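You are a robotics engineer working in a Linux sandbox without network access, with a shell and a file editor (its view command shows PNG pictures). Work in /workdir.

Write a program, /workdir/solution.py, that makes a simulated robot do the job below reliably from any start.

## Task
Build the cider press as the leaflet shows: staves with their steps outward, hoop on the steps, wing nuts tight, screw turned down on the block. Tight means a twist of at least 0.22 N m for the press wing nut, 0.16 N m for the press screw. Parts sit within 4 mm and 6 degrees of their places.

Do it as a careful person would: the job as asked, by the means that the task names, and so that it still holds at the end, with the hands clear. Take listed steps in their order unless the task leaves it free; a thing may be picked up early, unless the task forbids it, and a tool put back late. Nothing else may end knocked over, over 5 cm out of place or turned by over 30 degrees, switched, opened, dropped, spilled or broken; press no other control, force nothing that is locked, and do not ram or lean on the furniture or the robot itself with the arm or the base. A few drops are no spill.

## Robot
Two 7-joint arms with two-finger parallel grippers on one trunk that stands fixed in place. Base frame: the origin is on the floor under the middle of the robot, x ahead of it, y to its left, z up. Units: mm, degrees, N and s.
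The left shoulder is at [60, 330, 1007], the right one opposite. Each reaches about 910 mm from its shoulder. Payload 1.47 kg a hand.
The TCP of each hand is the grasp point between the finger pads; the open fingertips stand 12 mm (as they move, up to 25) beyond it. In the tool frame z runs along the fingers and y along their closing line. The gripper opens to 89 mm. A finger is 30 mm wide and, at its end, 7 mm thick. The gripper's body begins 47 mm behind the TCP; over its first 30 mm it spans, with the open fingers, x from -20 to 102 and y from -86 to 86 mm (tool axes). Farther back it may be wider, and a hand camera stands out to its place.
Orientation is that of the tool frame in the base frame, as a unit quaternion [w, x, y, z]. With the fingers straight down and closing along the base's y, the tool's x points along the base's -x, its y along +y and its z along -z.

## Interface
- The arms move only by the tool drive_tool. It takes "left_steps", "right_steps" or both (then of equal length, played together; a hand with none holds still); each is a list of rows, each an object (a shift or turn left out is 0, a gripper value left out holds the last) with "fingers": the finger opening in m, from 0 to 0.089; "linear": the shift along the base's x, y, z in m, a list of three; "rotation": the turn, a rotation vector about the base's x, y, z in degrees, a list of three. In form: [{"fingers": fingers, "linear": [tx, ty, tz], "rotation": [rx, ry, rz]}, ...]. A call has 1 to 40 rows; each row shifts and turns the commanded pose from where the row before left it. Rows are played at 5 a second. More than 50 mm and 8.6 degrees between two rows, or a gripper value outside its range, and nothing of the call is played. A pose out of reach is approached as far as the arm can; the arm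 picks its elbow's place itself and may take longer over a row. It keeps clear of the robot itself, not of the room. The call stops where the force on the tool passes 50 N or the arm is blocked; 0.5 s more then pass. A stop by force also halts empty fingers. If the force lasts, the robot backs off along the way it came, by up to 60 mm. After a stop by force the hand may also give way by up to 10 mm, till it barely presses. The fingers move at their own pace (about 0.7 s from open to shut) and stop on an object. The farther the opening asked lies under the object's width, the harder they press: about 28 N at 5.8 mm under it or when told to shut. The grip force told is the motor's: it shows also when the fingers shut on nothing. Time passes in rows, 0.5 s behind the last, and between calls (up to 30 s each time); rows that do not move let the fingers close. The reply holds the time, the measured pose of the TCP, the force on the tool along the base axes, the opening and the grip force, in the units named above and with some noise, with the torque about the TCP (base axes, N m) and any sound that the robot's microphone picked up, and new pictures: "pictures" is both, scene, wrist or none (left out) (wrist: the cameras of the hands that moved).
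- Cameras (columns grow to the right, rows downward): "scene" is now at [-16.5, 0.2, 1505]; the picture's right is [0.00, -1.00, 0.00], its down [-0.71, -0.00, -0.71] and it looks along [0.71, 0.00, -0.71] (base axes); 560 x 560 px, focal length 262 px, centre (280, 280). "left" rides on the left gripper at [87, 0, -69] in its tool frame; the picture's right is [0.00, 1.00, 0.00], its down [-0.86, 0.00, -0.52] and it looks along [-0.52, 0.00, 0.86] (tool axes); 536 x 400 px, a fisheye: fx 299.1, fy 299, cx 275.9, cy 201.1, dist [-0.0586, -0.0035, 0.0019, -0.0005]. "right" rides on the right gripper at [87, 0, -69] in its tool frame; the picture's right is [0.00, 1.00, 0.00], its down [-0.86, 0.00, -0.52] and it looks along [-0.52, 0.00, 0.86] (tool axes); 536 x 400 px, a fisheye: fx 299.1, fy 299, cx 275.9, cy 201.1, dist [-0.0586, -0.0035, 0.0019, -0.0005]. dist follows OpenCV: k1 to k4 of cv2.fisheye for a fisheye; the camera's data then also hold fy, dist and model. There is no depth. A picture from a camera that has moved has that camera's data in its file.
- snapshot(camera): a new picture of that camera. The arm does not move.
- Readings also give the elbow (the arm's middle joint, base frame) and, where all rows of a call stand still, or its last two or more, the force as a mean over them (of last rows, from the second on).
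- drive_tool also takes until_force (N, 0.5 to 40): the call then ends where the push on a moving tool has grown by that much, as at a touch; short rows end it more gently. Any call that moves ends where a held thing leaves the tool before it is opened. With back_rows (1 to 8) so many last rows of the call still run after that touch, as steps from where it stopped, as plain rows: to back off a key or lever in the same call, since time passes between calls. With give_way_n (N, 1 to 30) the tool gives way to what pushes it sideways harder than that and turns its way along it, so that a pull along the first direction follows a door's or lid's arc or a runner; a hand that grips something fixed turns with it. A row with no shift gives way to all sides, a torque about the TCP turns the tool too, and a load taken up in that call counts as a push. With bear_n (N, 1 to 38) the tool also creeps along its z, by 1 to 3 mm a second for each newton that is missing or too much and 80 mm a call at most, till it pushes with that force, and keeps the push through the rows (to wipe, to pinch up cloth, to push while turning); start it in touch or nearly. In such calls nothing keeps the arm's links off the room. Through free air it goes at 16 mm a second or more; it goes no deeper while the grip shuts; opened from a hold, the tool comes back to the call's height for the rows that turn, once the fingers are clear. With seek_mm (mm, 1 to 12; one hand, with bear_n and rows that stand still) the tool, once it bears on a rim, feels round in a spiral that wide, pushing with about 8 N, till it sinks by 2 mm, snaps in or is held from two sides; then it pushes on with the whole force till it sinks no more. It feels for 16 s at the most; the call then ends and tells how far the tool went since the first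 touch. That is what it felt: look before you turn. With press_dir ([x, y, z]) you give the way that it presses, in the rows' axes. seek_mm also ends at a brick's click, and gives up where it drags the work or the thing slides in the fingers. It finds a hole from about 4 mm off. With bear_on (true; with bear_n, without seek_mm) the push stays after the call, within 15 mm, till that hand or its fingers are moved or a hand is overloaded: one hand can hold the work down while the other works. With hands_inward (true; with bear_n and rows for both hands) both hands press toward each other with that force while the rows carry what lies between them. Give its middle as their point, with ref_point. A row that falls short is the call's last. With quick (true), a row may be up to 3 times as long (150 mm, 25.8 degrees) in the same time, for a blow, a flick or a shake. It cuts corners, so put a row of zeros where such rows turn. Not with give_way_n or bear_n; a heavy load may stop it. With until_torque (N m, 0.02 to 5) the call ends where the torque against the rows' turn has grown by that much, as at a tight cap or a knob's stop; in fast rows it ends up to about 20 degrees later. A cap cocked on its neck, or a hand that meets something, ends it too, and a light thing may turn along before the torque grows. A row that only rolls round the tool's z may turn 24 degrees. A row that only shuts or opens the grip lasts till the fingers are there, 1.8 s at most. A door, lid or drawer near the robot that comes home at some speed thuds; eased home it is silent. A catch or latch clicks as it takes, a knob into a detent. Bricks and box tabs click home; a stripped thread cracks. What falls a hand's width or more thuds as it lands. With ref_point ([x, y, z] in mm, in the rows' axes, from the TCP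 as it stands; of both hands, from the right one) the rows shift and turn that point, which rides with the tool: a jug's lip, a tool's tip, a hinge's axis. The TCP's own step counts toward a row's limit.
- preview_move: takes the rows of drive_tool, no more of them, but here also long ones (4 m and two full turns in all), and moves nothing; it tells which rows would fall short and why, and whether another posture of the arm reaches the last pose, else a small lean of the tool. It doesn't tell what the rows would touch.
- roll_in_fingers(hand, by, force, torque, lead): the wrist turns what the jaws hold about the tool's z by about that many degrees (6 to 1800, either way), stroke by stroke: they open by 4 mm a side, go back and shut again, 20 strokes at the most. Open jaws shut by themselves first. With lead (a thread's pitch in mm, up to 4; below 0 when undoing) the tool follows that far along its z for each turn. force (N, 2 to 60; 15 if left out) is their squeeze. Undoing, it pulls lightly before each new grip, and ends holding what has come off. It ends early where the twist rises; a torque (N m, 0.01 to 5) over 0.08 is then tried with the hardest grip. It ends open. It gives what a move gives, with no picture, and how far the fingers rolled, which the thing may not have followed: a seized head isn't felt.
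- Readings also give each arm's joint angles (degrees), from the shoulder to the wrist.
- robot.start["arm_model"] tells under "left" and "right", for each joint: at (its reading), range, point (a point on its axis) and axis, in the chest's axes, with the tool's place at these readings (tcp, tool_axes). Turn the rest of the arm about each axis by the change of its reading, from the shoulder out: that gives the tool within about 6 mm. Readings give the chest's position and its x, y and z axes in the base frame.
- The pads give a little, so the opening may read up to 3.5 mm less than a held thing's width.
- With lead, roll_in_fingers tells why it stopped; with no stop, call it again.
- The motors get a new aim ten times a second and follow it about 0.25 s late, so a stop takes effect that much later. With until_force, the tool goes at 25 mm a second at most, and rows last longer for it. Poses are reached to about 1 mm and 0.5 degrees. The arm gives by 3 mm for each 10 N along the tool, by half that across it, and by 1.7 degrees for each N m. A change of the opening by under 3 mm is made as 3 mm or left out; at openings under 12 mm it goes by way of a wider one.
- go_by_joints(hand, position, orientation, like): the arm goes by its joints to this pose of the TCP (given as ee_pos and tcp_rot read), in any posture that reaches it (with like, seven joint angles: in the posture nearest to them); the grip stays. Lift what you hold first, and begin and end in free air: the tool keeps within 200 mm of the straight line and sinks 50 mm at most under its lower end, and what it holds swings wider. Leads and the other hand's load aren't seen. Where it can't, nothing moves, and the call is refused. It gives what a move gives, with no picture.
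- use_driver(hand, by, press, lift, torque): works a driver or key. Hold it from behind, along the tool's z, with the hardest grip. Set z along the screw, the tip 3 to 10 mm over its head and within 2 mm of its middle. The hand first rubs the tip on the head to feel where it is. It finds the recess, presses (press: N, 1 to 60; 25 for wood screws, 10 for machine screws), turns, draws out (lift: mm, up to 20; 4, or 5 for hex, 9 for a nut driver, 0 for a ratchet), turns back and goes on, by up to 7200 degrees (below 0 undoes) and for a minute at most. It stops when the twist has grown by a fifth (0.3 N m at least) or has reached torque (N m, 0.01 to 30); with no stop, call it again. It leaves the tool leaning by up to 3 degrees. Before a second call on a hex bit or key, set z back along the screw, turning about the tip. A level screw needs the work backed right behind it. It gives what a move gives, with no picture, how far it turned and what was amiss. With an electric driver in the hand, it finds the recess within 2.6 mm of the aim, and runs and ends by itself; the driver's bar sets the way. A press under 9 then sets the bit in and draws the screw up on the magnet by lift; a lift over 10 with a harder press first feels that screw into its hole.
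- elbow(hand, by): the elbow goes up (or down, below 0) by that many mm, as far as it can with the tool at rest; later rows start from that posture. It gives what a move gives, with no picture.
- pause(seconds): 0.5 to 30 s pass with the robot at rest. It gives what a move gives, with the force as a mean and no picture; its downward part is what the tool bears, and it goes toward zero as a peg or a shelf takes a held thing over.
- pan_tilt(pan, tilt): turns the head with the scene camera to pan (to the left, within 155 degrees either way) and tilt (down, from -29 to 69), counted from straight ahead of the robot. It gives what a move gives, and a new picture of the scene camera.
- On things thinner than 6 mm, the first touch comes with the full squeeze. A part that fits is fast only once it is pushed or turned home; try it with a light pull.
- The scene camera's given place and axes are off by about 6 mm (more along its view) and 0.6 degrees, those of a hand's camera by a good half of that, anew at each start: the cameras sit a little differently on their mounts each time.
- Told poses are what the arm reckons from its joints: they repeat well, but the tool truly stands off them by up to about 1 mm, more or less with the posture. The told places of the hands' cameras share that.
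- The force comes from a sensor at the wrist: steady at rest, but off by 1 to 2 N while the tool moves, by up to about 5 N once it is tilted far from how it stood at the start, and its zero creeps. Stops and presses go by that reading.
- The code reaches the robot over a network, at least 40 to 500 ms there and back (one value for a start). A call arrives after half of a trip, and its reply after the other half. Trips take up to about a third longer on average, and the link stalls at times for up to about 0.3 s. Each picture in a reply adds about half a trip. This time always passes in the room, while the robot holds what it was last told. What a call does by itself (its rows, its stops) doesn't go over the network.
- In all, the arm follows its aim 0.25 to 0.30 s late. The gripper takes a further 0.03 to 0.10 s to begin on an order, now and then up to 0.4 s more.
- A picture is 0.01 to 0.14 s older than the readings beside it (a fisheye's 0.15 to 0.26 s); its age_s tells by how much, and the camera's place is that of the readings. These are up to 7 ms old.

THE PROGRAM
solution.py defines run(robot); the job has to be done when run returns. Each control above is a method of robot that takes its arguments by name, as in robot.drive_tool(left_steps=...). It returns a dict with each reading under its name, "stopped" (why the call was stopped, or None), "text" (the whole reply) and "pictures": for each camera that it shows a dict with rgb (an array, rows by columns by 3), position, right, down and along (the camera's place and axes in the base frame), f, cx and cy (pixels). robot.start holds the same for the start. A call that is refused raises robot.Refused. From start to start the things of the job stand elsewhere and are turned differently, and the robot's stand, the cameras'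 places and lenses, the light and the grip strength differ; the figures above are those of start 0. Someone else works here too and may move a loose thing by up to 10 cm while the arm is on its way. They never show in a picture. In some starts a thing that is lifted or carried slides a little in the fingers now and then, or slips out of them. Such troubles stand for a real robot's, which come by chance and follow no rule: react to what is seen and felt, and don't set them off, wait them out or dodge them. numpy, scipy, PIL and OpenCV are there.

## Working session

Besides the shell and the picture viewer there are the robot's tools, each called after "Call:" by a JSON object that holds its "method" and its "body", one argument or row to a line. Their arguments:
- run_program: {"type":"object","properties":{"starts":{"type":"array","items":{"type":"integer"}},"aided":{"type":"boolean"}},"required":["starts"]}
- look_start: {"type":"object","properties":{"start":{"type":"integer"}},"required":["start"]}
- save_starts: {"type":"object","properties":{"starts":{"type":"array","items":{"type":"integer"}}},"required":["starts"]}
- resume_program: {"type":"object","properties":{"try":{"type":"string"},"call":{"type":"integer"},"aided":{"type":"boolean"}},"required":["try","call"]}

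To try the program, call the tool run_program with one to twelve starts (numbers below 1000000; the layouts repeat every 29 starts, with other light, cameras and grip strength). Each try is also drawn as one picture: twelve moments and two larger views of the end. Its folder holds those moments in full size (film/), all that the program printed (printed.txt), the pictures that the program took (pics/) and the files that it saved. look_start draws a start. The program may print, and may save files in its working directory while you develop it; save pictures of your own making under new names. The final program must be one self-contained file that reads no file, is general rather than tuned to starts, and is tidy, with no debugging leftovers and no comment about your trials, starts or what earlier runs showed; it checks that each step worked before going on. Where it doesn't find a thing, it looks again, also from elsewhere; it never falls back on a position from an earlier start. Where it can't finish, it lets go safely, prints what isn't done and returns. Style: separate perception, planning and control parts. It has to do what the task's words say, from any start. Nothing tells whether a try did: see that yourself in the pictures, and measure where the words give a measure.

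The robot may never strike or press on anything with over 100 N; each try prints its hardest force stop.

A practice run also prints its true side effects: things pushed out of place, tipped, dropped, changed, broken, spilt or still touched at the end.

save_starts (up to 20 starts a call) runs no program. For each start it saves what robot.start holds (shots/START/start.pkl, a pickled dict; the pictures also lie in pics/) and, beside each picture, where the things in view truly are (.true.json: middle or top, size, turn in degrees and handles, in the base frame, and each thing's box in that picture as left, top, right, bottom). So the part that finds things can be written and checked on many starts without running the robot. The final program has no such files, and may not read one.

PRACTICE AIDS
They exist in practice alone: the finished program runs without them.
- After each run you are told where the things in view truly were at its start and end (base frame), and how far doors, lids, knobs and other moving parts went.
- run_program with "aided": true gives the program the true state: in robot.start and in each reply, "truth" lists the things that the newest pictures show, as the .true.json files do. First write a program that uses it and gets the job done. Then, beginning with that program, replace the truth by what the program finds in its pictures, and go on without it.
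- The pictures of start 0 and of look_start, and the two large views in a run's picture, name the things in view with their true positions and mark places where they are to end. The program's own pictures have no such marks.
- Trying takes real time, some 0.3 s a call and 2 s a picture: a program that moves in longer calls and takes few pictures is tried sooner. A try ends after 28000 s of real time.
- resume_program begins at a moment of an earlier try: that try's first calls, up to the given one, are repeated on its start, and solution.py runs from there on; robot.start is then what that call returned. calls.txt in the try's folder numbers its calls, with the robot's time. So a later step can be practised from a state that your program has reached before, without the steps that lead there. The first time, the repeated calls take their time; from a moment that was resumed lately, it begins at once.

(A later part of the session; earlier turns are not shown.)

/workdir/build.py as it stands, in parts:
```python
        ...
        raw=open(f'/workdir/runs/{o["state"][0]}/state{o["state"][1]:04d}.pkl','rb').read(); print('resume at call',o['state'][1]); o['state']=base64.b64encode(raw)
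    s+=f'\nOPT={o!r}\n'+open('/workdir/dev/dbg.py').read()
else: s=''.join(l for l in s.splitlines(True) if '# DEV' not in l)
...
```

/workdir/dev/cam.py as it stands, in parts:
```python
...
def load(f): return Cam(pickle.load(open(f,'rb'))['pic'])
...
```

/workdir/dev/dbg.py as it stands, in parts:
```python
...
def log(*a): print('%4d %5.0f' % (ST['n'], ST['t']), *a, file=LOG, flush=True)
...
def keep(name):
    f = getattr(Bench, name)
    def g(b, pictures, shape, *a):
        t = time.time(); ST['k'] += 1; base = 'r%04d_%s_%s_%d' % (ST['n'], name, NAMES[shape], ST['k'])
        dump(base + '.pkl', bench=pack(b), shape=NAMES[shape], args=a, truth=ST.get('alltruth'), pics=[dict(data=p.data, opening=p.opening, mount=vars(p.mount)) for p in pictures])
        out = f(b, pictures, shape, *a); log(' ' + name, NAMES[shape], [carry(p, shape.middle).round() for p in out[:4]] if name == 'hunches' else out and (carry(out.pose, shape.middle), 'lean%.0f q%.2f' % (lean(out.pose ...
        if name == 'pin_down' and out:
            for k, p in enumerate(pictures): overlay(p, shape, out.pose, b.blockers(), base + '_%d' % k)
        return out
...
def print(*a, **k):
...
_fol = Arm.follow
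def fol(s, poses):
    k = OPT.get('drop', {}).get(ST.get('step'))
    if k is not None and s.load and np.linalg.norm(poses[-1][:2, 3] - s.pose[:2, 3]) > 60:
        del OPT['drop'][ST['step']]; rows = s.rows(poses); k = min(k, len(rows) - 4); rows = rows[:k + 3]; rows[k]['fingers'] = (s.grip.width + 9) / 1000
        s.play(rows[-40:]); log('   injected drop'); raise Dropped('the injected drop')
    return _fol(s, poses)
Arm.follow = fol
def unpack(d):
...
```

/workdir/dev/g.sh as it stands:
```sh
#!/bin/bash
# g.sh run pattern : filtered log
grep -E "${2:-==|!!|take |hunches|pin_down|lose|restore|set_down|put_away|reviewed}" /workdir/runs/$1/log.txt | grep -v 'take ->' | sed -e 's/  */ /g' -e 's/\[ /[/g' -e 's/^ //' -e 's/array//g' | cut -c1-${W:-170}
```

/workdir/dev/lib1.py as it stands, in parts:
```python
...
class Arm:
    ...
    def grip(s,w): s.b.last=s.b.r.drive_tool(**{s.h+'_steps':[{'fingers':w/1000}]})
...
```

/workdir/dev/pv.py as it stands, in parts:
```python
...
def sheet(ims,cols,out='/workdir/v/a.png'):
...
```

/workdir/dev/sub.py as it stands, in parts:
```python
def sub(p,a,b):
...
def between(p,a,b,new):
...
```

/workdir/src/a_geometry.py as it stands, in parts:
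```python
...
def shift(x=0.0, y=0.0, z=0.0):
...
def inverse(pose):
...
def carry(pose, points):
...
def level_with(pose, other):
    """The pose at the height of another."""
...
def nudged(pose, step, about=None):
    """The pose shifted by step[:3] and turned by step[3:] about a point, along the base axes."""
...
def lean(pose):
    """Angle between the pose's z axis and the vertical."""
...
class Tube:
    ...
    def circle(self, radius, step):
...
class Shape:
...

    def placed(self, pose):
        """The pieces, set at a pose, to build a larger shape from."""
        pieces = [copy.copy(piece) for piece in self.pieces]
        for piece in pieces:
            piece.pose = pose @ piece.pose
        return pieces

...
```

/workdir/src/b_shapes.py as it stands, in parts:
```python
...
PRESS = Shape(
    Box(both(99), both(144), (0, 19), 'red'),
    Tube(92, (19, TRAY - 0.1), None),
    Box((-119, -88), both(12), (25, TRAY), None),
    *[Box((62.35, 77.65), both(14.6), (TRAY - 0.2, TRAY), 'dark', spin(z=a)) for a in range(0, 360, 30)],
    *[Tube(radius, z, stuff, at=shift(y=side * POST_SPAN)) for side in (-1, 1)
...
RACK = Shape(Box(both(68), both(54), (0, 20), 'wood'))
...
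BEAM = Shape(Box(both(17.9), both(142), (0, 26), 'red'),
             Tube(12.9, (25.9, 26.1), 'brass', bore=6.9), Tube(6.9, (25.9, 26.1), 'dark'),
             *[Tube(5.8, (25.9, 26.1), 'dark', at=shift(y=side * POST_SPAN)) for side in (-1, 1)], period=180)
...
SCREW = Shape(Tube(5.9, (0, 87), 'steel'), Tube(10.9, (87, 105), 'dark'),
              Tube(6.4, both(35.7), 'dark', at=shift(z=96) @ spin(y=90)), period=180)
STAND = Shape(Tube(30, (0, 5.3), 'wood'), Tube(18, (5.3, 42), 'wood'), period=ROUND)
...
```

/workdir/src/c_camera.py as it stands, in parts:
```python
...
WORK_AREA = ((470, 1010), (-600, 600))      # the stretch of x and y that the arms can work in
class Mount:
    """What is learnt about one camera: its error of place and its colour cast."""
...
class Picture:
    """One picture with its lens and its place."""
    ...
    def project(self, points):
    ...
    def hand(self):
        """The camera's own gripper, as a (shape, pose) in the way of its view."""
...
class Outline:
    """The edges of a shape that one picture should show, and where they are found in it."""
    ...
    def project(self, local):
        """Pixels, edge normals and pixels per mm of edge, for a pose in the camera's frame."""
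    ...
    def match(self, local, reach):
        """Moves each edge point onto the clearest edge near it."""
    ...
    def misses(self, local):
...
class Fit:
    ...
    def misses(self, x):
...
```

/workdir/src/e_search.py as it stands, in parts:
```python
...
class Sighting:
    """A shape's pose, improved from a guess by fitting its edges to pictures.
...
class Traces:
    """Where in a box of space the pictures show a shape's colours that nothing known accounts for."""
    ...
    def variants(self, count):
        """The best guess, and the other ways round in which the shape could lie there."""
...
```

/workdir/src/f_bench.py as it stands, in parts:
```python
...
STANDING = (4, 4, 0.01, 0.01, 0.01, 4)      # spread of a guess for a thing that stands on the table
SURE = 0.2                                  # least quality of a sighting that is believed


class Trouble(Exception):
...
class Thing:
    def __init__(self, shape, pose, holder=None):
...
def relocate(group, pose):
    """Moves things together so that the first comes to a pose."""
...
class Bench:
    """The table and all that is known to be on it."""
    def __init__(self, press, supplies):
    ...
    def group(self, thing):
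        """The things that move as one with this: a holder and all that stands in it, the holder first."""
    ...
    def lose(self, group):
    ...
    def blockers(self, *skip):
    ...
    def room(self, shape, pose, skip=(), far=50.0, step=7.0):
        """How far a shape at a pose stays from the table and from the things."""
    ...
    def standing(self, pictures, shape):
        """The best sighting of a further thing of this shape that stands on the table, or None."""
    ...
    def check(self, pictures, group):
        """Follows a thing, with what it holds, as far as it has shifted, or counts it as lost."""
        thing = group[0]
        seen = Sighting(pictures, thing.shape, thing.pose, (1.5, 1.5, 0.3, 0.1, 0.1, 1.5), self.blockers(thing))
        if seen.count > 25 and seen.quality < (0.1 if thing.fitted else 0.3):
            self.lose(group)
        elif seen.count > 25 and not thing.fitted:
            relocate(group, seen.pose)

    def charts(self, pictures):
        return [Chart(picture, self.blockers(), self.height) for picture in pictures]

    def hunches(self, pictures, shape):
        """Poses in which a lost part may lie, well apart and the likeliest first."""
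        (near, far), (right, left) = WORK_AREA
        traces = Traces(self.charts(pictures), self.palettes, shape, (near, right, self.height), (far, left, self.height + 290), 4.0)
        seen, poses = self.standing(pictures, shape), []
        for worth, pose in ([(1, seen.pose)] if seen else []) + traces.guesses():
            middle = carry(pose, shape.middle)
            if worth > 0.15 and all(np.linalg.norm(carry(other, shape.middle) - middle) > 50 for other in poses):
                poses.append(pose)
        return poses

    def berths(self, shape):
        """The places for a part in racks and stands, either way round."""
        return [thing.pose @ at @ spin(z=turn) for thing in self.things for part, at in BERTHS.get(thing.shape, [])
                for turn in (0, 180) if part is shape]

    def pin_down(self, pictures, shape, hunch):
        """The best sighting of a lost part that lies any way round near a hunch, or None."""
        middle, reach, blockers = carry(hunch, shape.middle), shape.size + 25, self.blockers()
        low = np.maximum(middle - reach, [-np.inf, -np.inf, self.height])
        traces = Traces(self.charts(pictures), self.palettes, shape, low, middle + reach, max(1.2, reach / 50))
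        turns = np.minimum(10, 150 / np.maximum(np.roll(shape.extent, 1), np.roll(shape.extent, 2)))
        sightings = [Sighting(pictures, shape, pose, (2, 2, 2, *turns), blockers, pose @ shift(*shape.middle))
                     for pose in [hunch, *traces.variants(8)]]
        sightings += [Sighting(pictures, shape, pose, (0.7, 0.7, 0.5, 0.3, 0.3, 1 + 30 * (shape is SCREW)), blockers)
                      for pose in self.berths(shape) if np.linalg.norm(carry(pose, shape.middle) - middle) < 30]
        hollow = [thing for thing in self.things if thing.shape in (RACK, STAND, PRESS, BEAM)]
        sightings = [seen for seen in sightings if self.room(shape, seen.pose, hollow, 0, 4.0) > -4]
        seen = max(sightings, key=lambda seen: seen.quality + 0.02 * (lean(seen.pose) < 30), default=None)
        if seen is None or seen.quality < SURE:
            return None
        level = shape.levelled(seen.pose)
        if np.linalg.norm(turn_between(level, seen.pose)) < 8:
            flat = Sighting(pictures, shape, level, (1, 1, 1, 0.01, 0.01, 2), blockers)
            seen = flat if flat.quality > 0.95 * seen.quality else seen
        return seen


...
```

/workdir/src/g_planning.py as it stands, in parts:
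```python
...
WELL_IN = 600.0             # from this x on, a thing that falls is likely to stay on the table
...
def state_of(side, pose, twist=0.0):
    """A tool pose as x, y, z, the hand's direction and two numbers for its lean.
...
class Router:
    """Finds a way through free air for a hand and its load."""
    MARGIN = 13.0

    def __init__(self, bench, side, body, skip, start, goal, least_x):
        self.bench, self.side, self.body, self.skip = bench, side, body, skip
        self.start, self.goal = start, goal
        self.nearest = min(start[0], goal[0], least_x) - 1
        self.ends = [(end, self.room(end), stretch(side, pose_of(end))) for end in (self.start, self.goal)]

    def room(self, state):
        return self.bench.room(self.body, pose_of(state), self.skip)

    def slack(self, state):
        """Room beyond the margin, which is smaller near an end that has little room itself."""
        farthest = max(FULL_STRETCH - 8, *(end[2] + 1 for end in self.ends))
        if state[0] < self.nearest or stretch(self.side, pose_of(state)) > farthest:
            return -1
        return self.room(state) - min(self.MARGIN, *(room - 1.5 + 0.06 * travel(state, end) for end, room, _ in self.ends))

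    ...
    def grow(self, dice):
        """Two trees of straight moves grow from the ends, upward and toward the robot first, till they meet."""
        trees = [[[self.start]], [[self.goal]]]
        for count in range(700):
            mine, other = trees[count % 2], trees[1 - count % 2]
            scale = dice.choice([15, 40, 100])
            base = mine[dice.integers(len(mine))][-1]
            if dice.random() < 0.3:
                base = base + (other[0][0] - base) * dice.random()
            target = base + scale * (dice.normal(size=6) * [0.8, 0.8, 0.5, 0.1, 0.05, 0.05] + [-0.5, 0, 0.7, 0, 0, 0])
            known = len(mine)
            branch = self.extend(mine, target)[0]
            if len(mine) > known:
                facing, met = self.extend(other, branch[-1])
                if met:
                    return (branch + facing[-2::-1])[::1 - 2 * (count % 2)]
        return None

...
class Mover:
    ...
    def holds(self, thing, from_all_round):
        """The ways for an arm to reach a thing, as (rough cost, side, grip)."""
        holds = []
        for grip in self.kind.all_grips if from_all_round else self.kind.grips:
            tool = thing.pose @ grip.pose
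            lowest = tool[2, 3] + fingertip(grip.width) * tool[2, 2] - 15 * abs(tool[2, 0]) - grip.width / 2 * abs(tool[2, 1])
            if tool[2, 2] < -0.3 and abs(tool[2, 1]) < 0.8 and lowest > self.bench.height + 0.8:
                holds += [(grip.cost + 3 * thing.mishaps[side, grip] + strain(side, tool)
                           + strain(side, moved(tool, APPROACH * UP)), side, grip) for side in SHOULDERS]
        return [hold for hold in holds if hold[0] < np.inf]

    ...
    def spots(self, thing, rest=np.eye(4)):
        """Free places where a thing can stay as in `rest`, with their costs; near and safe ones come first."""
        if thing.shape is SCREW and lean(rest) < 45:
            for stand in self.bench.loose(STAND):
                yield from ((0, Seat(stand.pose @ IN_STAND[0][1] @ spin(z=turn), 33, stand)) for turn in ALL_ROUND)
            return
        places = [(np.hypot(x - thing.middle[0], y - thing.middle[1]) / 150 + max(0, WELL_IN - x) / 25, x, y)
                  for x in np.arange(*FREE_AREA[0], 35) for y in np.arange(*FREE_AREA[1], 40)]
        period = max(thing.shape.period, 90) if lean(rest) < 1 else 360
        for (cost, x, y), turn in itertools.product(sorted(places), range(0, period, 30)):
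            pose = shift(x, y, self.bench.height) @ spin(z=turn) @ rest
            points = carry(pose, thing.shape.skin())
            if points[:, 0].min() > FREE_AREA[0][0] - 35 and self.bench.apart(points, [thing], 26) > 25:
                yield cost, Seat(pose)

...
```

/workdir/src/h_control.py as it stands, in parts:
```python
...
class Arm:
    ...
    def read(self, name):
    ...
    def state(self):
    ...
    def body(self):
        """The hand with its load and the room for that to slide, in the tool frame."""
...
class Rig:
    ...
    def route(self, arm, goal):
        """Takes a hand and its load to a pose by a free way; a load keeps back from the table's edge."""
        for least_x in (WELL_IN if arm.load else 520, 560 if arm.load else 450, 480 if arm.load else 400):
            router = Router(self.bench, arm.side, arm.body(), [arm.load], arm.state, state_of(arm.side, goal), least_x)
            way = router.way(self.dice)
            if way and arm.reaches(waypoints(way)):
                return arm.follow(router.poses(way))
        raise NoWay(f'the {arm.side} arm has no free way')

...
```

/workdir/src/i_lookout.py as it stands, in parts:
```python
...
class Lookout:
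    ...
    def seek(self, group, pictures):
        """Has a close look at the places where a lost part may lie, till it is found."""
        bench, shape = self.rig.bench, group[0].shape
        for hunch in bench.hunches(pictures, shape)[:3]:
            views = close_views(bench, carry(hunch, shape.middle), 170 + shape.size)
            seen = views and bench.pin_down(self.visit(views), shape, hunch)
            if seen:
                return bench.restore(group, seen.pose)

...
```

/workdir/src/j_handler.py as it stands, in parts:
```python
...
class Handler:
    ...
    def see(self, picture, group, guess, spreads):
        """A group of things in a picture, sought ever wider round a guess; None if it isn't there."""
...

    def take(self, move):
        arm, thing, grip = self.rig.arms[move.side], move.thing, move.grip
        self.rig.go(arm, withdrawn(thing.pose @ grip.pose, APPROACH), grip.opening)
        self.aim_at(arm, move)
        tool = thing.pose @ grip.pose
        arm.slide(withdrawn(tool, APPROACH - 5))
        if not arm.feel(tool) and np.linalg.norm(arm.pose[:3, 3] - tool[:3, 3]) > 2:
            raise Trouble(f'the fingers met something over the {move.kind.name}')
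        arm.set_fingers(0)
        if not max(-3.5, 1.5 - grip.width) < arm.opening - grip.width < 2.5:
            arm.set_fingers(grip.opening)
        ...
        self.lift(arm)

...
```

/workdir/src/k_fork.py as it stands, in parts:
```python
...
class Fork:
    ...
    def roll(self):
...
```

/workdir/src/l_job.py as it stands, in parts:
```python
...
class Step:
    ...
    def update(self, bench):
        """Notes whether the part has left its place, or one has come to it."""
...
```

View /workdir/start0/pics/000_scene.png

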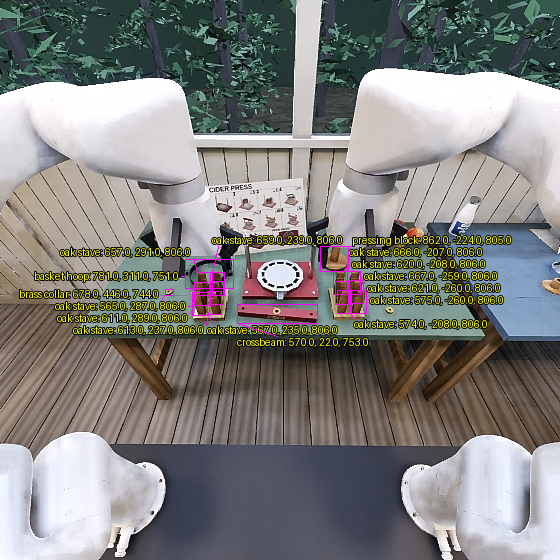

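```bash
cd /workdir && cat > dev/rc.py <<'EOF'
# offline recovery cases
exec(open('/workdir/dev/pv.py').read())
import zlib
N={v:k for k,v in list(globals().items()) if isinstance(v,Shape)}
def unpack(d):
    G = globals(); b = Bench(d['things'][0][1], [])
    for n, p, f, h in d['things'][1:]: t = Thing(G[n], p); t.fitted = f; b.things.append(t)
    for t, (n, p, f, h) in zip(b.things, d['things']): t.holder = h and b.things[h]
    for g in d['lost']:
        ts = [Thing(G[n], p) for n, p in g]; b.lost.append(ts)
        for t in ts[1:]: t.holder = ts[0]
    b.palettes = {k and G[k]: np.float64(v) / 100 for k, v in d['palettes'].items()}
    return b
def ld(f): return pickle.loads(zlib.decompress(open(f,'rb').read()))
def case(f):
    d=ld(f); pics=[]
    for p in d['pics']:
        m=Mount(); vars(m).update(p['mount']); q=Picture(p['data'],m,p['opening']); q.raw=np.asarray(p['data']['rgb']); pics.append(q)
    tr={}
    for ts in d['truth'] or []:
        for t in (ts['things'] if isinstance(ts,dict) else ts):
            if 'centre' in t: tr[tuple(np.round(np.array(t['centre'])/4))]=t
    return unpack(d['bench']),pics,globals()[d['shape']],d['args'],list(tr.values())
def nearest(tr,m):
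    t=min(tr,key=lambda t:np.linalg.norm(m-t['centre']),default=None)
    return t and (np.round(m-t['centre'],1),t.get('tilt'))
def ov(pics,items,b,half=70,scale=3,cols=5):
    ims=[]
    for p in pics:
        im=cv2.resize(p.raw[:,:,::-1],None,fx=scale,fy=scale,interpolation=cv2.INTER_CUBIC)
        for shape,pose in items:
            o=Outline(p,shape,pose,p.hand()+b.blockers()); L=inverse(p.pose)@pose
            if len(o.points)>3:
                o.match(L,2); good=(np.abs(o.misses(L))<.9)&(o.strength>.3)
                for q,g in zip(o.project(L)[0],good): cv2.circle(im,tuple(int(v) for v in np.rint(((q+.5)*scale-.5)*8)),8,(255,255,0) if g else (255,0,255),-1,cv2.LINE_AA,3)
        c=(p.project(carry(items[0][1],items[0][0].middle))*scale).astype(int); h=int(half*scale); im=np.pad(im,((h,h),(h,h),(0,0)))
        ims.append(im[max(c[1],0):c[1]+2*h,max(c[0],0):c[0]+2*h])
    sheet(ims,cols)
EOF
cat > dev/t18.py <<'EOF'
exec(open('/workdir/dev/rc.py').read())
for f in sys.argv[1:]:
    b,pics,sh,args,tr=case(f); t=time.time()
    if 'hunches' in f:
        H=b.hunches(pics,sh); print(f[-32:],[(carry(h,sh.middle).round(),) for h in H[:4]],'%.0fs'%(time.time()-t))
    else:
        s=b.pin_down(pics,sh,*args); print(f[-32:],carry(args[0],sh.middle).round(),s and (carry(s.pose,sh.middle).round(),'lean%.0f s%.2f a%.2f n%d'%(lean(s.pose),s.support,s.agreement,s.count),nearest(tr,carry(s.pose,sh.middle))),'%.0fs'%(time.time()-t))
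        if len(sys.argv)==2: ov(pics,[(sh,s.pose if s else args[0])],b,cols=3)
EOF
time python3 dev/t18.py runs/021_start1/r0431_pin_down_STAVE_53.pkl; dev/g.sh 021_start1 'hunches|pin_down|lose|restore' | head -50
```

```text
art1/r0431_pin_down_STAVE_53.pkl [632. 292. 815.] (array([624., 295., 797.]), 'lean147 s0.25 a0.97 n525', (array([ -7.2,  10.9, -21. ]), 21)) 3s
32 60 restore LEAFLET [1007.9 -12.3 871.7] lean0
32 60 restore BEAM [557.7 32.7 753.3] lean0
32 60 restore HOOP [792.4 287.6 751.3] lean0
32 60 restore RACK [595.3 274.5 750.3] lean0
32 60 restore RACK [630.9 -230.9 750.3] lean0
32 60 restore BLOCK [802.5 -236.8 805.3] lean0
32 60 restore STAND [704.1 -395.6 761.3] lean0
32 60 restore NUT [667.1 409.8 752.1] lean0
32 60 restore NUT [626.1 -384.1 752.1] lean0
32 60 restore COLLAR [555.6 -346.2 744.3] lean0
32 60 restore COLLAR [582.3 399.9 744.3] lean0
46 113 lose STAVE [554.9 299.7 909.6]
84 166 hunches STAVE [([854., -434., 984.]), ([981., -541., 749.]), ([948., -529., 790.]), ([935., -515., 843.])] 9s
99 200 pin_down STAVE None 3s
114 220 pin_down STAVE None 3s
129 241 pin_down STAVE None 3s
181 343 lose STAVE [580.3 -245.1 850.5]
223 403 hunches STAVE [([544., -174., 751.]), ([559., -148., 792.])] 10s
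241 454 pin_down STAVE (([551.9, -169.8, 760.2]), 'lean80 q0.50') 3s
241 454 restore STAVE [551.9 -169.8 760.2] lean80
241 454 hunches STAVE [([851., -417., 980.]), ([975., -541., 750.]), ([950., -508., 784.]), ([870., -443., 942.])] 10s
256 487 pin_down STAVE None 3s
271 508 pin_down STAVE None 2s
286 527 pin_down STAVE None 3s
359 689 lose STAVE [612.7 283.5 943. ]
398 744 lose STAVE [642.2 298.7 805.4]
398 744 lose NUT [667.2 409.6 751.9]
398 744 hunches STAVE [([637., 353., 973.]), ([632., 292., 815.]), ([653., 269., 875.]), ([617., 242., 821.])] 8s
416 783 pin_down STAVE None 3s
431 807 pin_down STAVE (([623.8, 294.9, 797. ]), 'lean147 q0.24') 3s
431 807 restore STAVE [623.8 294.9 797. ] lean147
431 807 hunches STAVE [([856., -406., 981.]), ([975., -546., 751.]), ([879., -437., 938.]), ([954., -504., 782.])] 8s
449 838 pin_down STAVE None 2s
464 858 pin_down STAVE None 2s
479 878 pin_down STAVE None 3s
479 878 hunches STAVE [([856., -406., 981.]), ([975., -546., 751.]), ([879., -437., 938.]), ([954., -504., 782.])] 8s
494 906 pin_down STAVE None 3s
509 926 pin_down STAVE None 2s
524 946 pin_down STAVE None 3s
524 946 hunches NUT [([667., 409., 752.]), ([771., -227., 1024.]), ([764., 242., 1015.]), ([479., 246., 744.])] 9s
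542 986 pin_down NUT (([666.5, 409.8, 752.4]), 'lean0 q0.35') 2s
542 986 restore NUT [666.5 409.8 752.4] lean0
580 1056 lose STAVE [646.3 207.9 847.7]
621 1113 lose STAVE [623.8 294.9 797. ]
621 1113 lose NUT [666.5 409.8 752.4]
621 1113 hunches STAVE [([641., 228., 829.]), ([633., 290., 816.]), ([650., 266., 870.])] 10s
639 1157 pin_down STAVE (([642.3, 229.7, 819.3]), 'lean0 q0.65') 3s
639 1157 restore STAVE [642.3 229.7 819.3] lean0
639 1157 hunches STAVE [([634., 294., 817.]), ([653., 281., 863.]), ([857., -407., 988.])] 10s
654 1191 pin_down STAVE (([630.7, 284.5, 817.6]), 'lean21 q0.64') 3s
real	0m3.765s
user	0m4.874s
sys	0m0.164s
```

View /workdir/v/a.png

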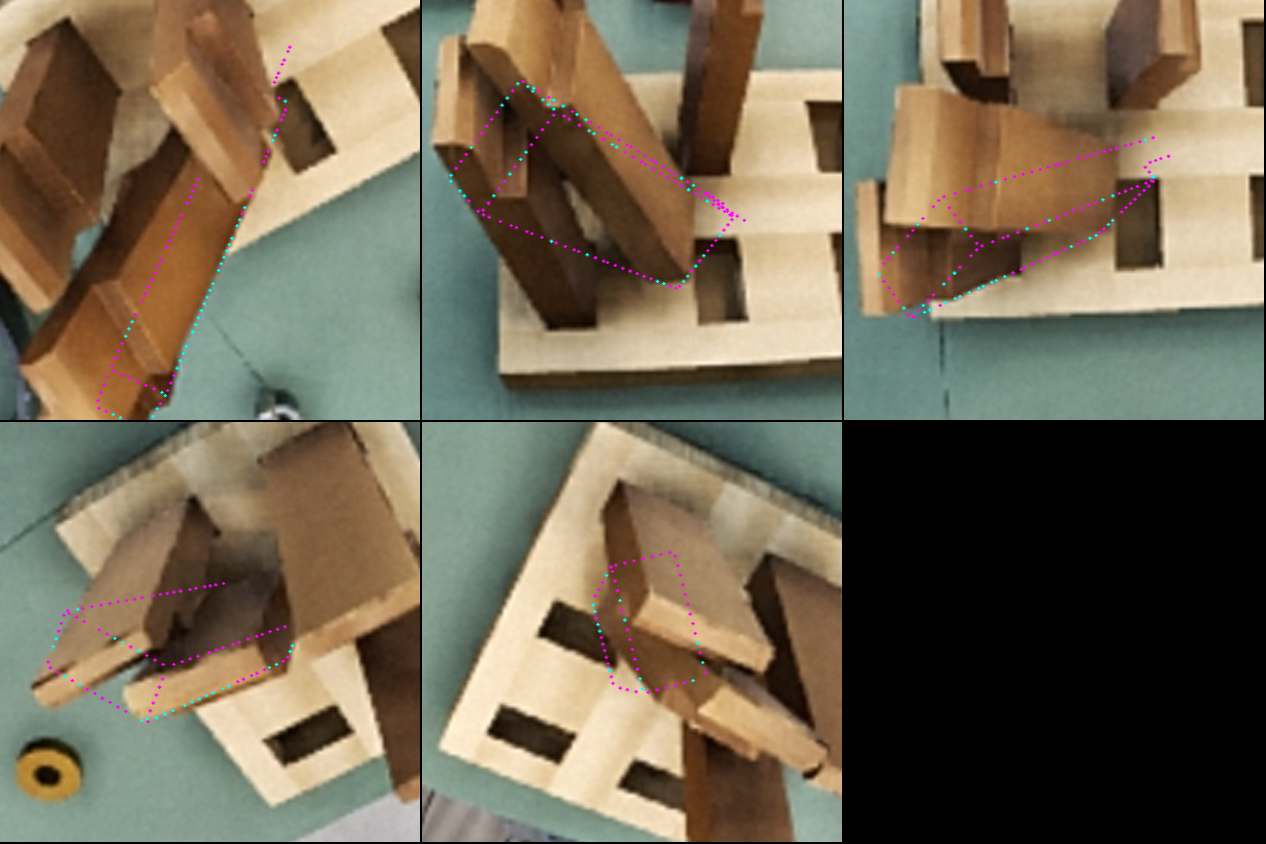

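```bash
cd /workdir && cat > dev/t19.py <<'EOF'
exec(open('/workdir/dev/rc.py').read())
b,pics,shape,args,tr=case(sys.argv[1]); hunch=args[0]; self=b; pictures=pics
middle, reach, blockers = carry(hunch, shape.middle), shape.size + 25, self.blockers()
low = np.maximum(middle - reach, [-np.inf, -np.inf, self.height])
traces = Traces(self.charts(pictures), self.palettes, shape, low, middle + reach, max(1.2, reach / 50))
turns = np.minimum(10, 150 / np.maximum(np.roll(shape.extent, 1), np.roll(shape.extent, 2)))
t=time.time(); V=traces.variants(60); print(len(V),time.time()-t)
R=[]
for k,pose in enumerate(V):
    s=Sighting(pictures, shape, pose, (2, 2, 2, *turns), blockers, pose @ shift(*shape.middle)); R.append((s.support,k,s))
print(time.time()-t)
for sup,k,s in sorted(R,key=lambda r:-r[0])[:8]:
    s2=Sighting(pictures, shape, s.pose, (2, 2, 2, *turns), blockers, s.pose @ shift(*shape.middle))
    print(k,'s%.2f a%.2f'%(sup,s.agreement),carry(s.pose,shape.middle).round(),round(lean(s.pose)),'->s%.2f'%s2.support,carry(s2.pose,shape.middle).round(),round(lean(s2.pose)))
EOF
python3 dev/t19.py runs/021_start1/r0431_pin_down_STAVE_53.pkl; ls runs/021_start*/r*.pkl | wc -l
```

```text
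60 0.8342587947845459
7.260470390319824
31 s0.61 a0.97 [631. 285. 818.] 21 ->s0.58 [631. 285. 818.] 21
45 s0.60 a0.97 [631. 285. 818.] 21 ->s0.58 [631. 285. 818.] 21
38 s0.55 a0.97 [622. 286. 796.] 159 ->s0.55 [622. 286. 796.] 159
50 s0.43 a0.94 [633. 285. 824.] 22 ->s0.60 [631. 285. 818.] 21
59 s0.29 a0.96 [635. 290. 816.] 25 ->s0.30 [635. 289. 816.] 25
47 s0.28 a0.91 [648. 304. 809.] 169 ->s0.31 [648. 303. 805.] 169
53 s0.28 a0.95 [632. 293. 817.] 26 ->s0.29 [632. 293. 817.] 26
48 s0.27 a0.95 [639. 293. 811.] 31 ->s0.29 [638. 293. 811.] 30
45
```

```bash
cd /workdir && cat > /tmp/e.py <<'EOF'
exec(open('/workdir/dev/sub.py').read())
F='src/f_bench.py'
sub(F,'''SURE = 0.2                                  # least quality of a sighting that is believed
''','''SURE = 0.2                                  # least quality of a sighting that is believed
SHARP = 0.45                                # least share of a loose part's edges that pictures from all round show
''')
between(F,'''        if seen.count > 25 and seen.quality < (0.1''','''    def charts''','''        if seen.count < 25:
            return
        if seen.quality < 0.1 or (seen.support < SHARP and not thing.fitted):
            self.lose(group)
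        elif not thing.fitted and np.linalg.norm(carry(seen.pose, thing.shape.middle) - thing.middle) > 1.5:
            relocate(group, seen.pose)

''')
between(F,'''    def hunches''','''    def berths''','''    def hunches(self, pictures, thing):
        """Poses in which a lost part may lie, well apart; those that fit well and lie near its last place come first."""
        (near, far), (right, left) = WORK_AREA
        shape, poses = thing.shape, []
        traces = Traces(self.charts(pictures), self.palettes, shape, (near, right, self.height), (far, left, self.height + 290), 4.0)
        seen = self.standing(pictures, shape)
        guesses = [(worth - np.linalg.norm((carry(pose, shape.middle) - thing.middle)[:2]) / 800, pose)
                   for worth, pose in ([(1, seen.pose)] if seen else []) + traces.guesses() if worth > 0.15]
        for _, pose in sorted(guesses, key=lambda guess: -guess[0]):
            middle = carry(pose, shape.middle)
            if all(np.linalg.norm(carry(other, shape.middle) - middle) > 50 for other in poses) and self.room(shape, pose) < 22:
                poses.append(pose)
        return poses

''')
between(F,'''    def pin_down''','''        level = shape.levelled''','''    def pin_down(self, pictures, shape, hunch):
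        """The best sighting of a lost part that lies any way round near a hunch, or None."""
        def sight(pose):
            return Sighting(pictures, shape, pose, (2, 2, 2, *turns), blockers, pose @ shift(*shape.middle))

        def best(sightings):
            return max(sightings, key=lambda seen: seen.quality + 0.02 * (lean(seen.pose) < 30)
                       - (self.room(shape, seen.pose, hollow, 0, 4.0) < -4))

        middle, reach, blockers = carry(hunch, shape.middle), shape.size + 25, self.blockers()
        low = np.maximum(middle - reach, [-np.inf, -np.inf, self.height])
        traces = Traces(self.charts(pictures), self.palettes, shape, low, middle + reach, max(1.2, reach / 50))
        turns = np.minimum(10, 150 / np.maximum(np.roll(shape.extent, 1), np.roll(shape.extent, 2)))
        hollow = [thing for thing in self.things if thing.shape in (RACK, STAND, PRESS, BEAM)]
        seen = best([sight(pose) for pose in [hunch, *traces.variants(60)]])
        seen = best([seen] + [sight(seen.pose @ flip) for flip in shape.flips()]
                    + [Sighting(pictures, shape, pose, (0.7, 0.7, 0.5, 0.3, 0.3, 1 + 30 * (shape is SCREW)), blockers)
                       for pose in self.berths(shape) if np.linalg.norm(carry(pose, shape.middle) - middle) < 30])
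        if seen.quality < SURE or seen.support < SHARP or self.room(shape, seen.pose, hollow, 0, 4.0) < -4:
            return None
''')
sub('src/a_geometry.py','''    def placed(self, pose):''','''    def flips(self):
        """No turn, and the half turns about the axes through the middle: they leave the outline much as it was."""
        return [nudged(np.eye(4), np.r_[0, 0, 0, turn], self.middle) for turn in 180 * np.eye(4, 3, -1)]

    def placed(self, pose):''')
sub('src/i_lookout.py','bench.hunches(pictures, shape)','bench.hunches(pictures, group[0])')
G='src/g_planning.py'
sub(G,'''    def __init__(self, bench, side, body, skip, start, goal, least_x):
        self.bench, self.side, self.body, self.skip = bench, side, body, skip
        self.start, self.goal = start, goal
        self.nearest = min(start[0], goal[0], least_x) - 1
''','''    def __init__(self, bench, side, body, skip, start, goal, least_x, slant):
        self.bench, self.side, self.body, self.skip = bench, side, body, skip
        self.start, self.goal, self.slant = start, goal, slant
        self.nearest = min(self.depth(start) - 8 * slant, self.depth(goal) - 8 * slant, least_x) - 1
''')
sub(G,'''    """Finds a way through free air for a hand and its load."""''','''    """Finds a way through free air for a hand and its load.

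    The way comes no nearer to the robot than least_x, or than its ends; with a slant, that limit
    lies farther in the higher the hand is.
    """''')
sub(G,'''    def slack(self, state):''','''    def depth(self, state):
        return state[0] - self.slant * (state[2] - self.bench.height - 100)

    def slack(self, state):''')
sub(G,'if state[0] < self.nearest or','if self.depth(state) < self.nearest or')
sub(G,'''+ [-0.5, 0, 0.7, 0, 0, 0])''','''+ [self.slant - 0.5, 0, 0.7, 0, 0, 0])''')
sub(G,'''grow from the ends, upward and toward the robot first, till they meet''','''grow from the ends, mostly upward, till they meet''')
sub(G,'''        """The ways for an arm to reach a thing, as (rough cost, side, grip)."""
        holds = []
''','''        """The ways for an arm to reach a thing, as (rough cost, side, grip).

        Things far from the table's edge go first, so that the others need not be lifted over them.
        """
        holds, edge = [], max(0, WELL_IN + 100 - thing.middle[0]) / 25
''')
sub(G,'holds += [(grip.cost + 3 *','holds += [(edge + grip.cost + 3 *')
sub(G,'''np.hypot(x - thing.middle[0], y - thing.middle[1]) / 150 + max(0, WELL_IN - x) / 25''','''np.hypot(x - thing.middle[0], y - thing.middle[1]) / 150 + max(0, WELL_IN - x) / 40''')
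H='src/h_control.py'
sub(H,'''        for least_x in (WELL_IN if arm.load else 520, 560 if arm.load else 450, 480 if arm.load else 400):
            router = Router(self.bench, arm.side, arm.body(), [arm.load], arm.state, state_of(arm.side, goal), least_x)
''','''        for limit in ((WELL_IN, 0.7), (WELL_IN, 0), (560, 0), (480, 0)) if arm.load else ((520, 0), (450, 0), (400, 0)):
            router = Router(self.bench, arm.side, arm.body(), [arm.load], arm.state, state_of(arm.side, goal), *limit)
''')
J='src/j_handler.py'
between(J,'''        relocate(group, seen.pose)
        if thing.holder:''','''    def take(''','''        before = group[0].pose
        relocate(group, seen.pose)
        if thing.holder:
            pose = (self.see(picture, [thing], thing.pose, ((0.4, 0.4, 0.2, 0.15, 0.15, 1),)) or thing).pose
            relocate(group, level_with(seen.pose, before))
            thing.pose = pose

''')
sub('dev/dbg.py',"""    def g(b, pictures, shape, *a):
        t = time.time(); ST['k'] += 1;""","""    def g(b, pictures, what, *a):
        shape = getattr(what, 'shape', what); t = time.time(); ST['k'] += 1;""")
sub('dev/dbg.py',"args=a, truth","args=a or (what.pose,), truth")
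sub('dev/dbg.py',"out = f(b, pictures, shape, *a);","ST['quiet'] = 1; out = f(b, pictures, what, *a); ST['quiet'] = 0;")
sub('dev/dbg.py',"""'lean%.0f q%.2f' % (lean(out.pose), out.quality)""","""'lean%.0f s%.2f q%.2f' % (lean(out.pose), out.support, out.quality)""")
sub('dev/dbg.py',"""    return _fol(s, poses)
Arm""","""    if s.load and len(poses) > 5: log('   carry', *[(p @ s.held)[:3, 3].round() for p in poses[::max(1, len(poses) // 5)]])
    return _fol(s, poses)
Arm""")
sub('dev/t18.py',"H=b.hunches(pics,sh)","H=b.hunches(pics,Thing(sh,args[0]) if args else [g[0] for g in b.lost if g[0].shape is sh][0])")
EOF
python3 /tmp/e.py && time python3 dev/t18.py $(ls runs/021_start*/r*pin_down*.pkl | head -60) 2>&1 | cut -c1-170
```

```text
art0/r0099_pin_down_STAVE_12.pkl [542. 311. 813.] (array([546., 309., 811.]), 'lean32 s0.58 a0.92 n804', (array([ 1.8, -1. ,  1.2]), 32)) 10s
art0/r0206_pin_down_STAVE_36.pkl [ 543. -346.  752.] (array([ 540., -352.,  751.]), 'lean90 s0.63 a0.92 n991', (array([-0.7, -0.7, -2.5]), 90)) 10s
art0/r0305_pin_down_STAVE_55.pkl [621. 126. 755.] (array([623., 125., 755.]), 'lean90 s0.46 a0.82 n948', (array([0.6, 1.1, 0.8]), 90)) 13s
art0/r0403_pin_down_STAVE_67.pkl [531. 205. 791.] (array([545., 228., 766.]), 'lean90 s0.64 a0.97 n940', (array([ 0. ,  1.3, -0.6]), 90)) 10s
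tart1/r0099_pin_down_STAVE_5.pkl [ 854. -434.  984.] None 8s
tart1/r0114_pin_down_STAVE_6.pkl [ 981. -541.  749.] None 8s
tart1/r0129_pin_down_STAVE_7.pkl [ 948. -529.  790.] None 8s
art1/r0241_pin_down_STAVE_25.pkl [ 544. -174.  751.] (array([ 552., -170.,  760.]), 'lean100 s0.63 a0.96 n1109', (array([-0.9, -0.1, -0.1]), 101)) 9s
art1/r0256_pin_down_STAVE_27.pkl [ 851. -417.  980.] None 7s
art1/r0271_pin_down_STAVE_28.pkl [ 975. -541.  750.] None 8s
art1/r0286_pin_down_STAVE_29.pkl [ 950. -508.  784.] None 8s
art1/r0416_pin_down_STAVE_52.pkl [637. 353. 973.] None 10s
art1/r0431_pin_down_STAVE_53.pkl [632. 292. 815.] (array([631., 285., 818.]), 'lean21 s0.61 a0.97 n751', (array([-0.2,  0.8, -0. ]), 21)) 9s
art1/r0449_pin_down_STAVE_55.pkl [ 856. -406.  981.] None 8s
art1/r0464_pin_down_STAVE_56.pkl [ 975. -546.  751.] None 8s
art1/r0479_pin_down_STAVE_57.pkl [ 879. -437.  938.] None 8s
art1/r0494_pin_down_STAVE_59.pkl [ 856. -406.  981.] None 8s
art1/r0509_pin_down_STAVE_60.pkl [ 975. -546.  751.] None 8s
art1/r0524_pin_down_STAVE_61.pkl [ 879. -437.  938.] None 8s
start1/r0542_pin_down_NUT_63.pkl [667. 409. 752.] (array([667., 410., 752.]), 'lean0 s0.72 a0.49 n682', (array([84.5,  9.8,  8.3]), 0)) 6s
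art1/r0639_pin_down_STAVE_75.pkl [641. 228. 829.] (array([642., 230., 819.]), 'lean0 s0.68 a0.96 n642', (array([-0.7, -0.3, -0.7]), 0)) 11s
art1/r0654_pin_down_STAVE_77.pkl [634. 294. 817.] (array([631., 285., 818.]), 'lean21 s0.66 a0.97 n795', (array([-0.3,  0.5, -0.4]), 21)) 10s
art1/r0672_pin_down_STAVE_79.pkl [ 864. -414.  972.] None 8s
art1/r0687_pin_down_STAVE_80.pkl [ 883. -442.  930.] None 8s
art1/r0702_pin_down_STAVE_81.pkl [ 979. -540.  749.] None 8s
art1/r0717_pin_down_STAVE_83.pkl [ 864. -414.  972.] None 8s
art1/r0732_pin_down_STAVE_84.pkl [ 883. -442.  930.] None 8s
art1/r0747_pin_down_STAVE_85.pkl [ 979. -540.  749.] None 8s
start1/r0765_pin_down_NUT_87.pkl [667. 409. 752.] (array([667., 410., 752.]), 'lean0 s0.65 a0.49 n681', (array([84.7,  9.7,  8.1]), 0)) 6s
real	4m11.926s
user	7m8.792s
sys	0m1.071s
```

```bash
cd /workdir && sed -i 's/^SHARP = 0.45 /SHARP = 0.38 /' src/f_bench.py && ./build.py dbg "lean=1,tries=8"
```

```text
(no output)
```

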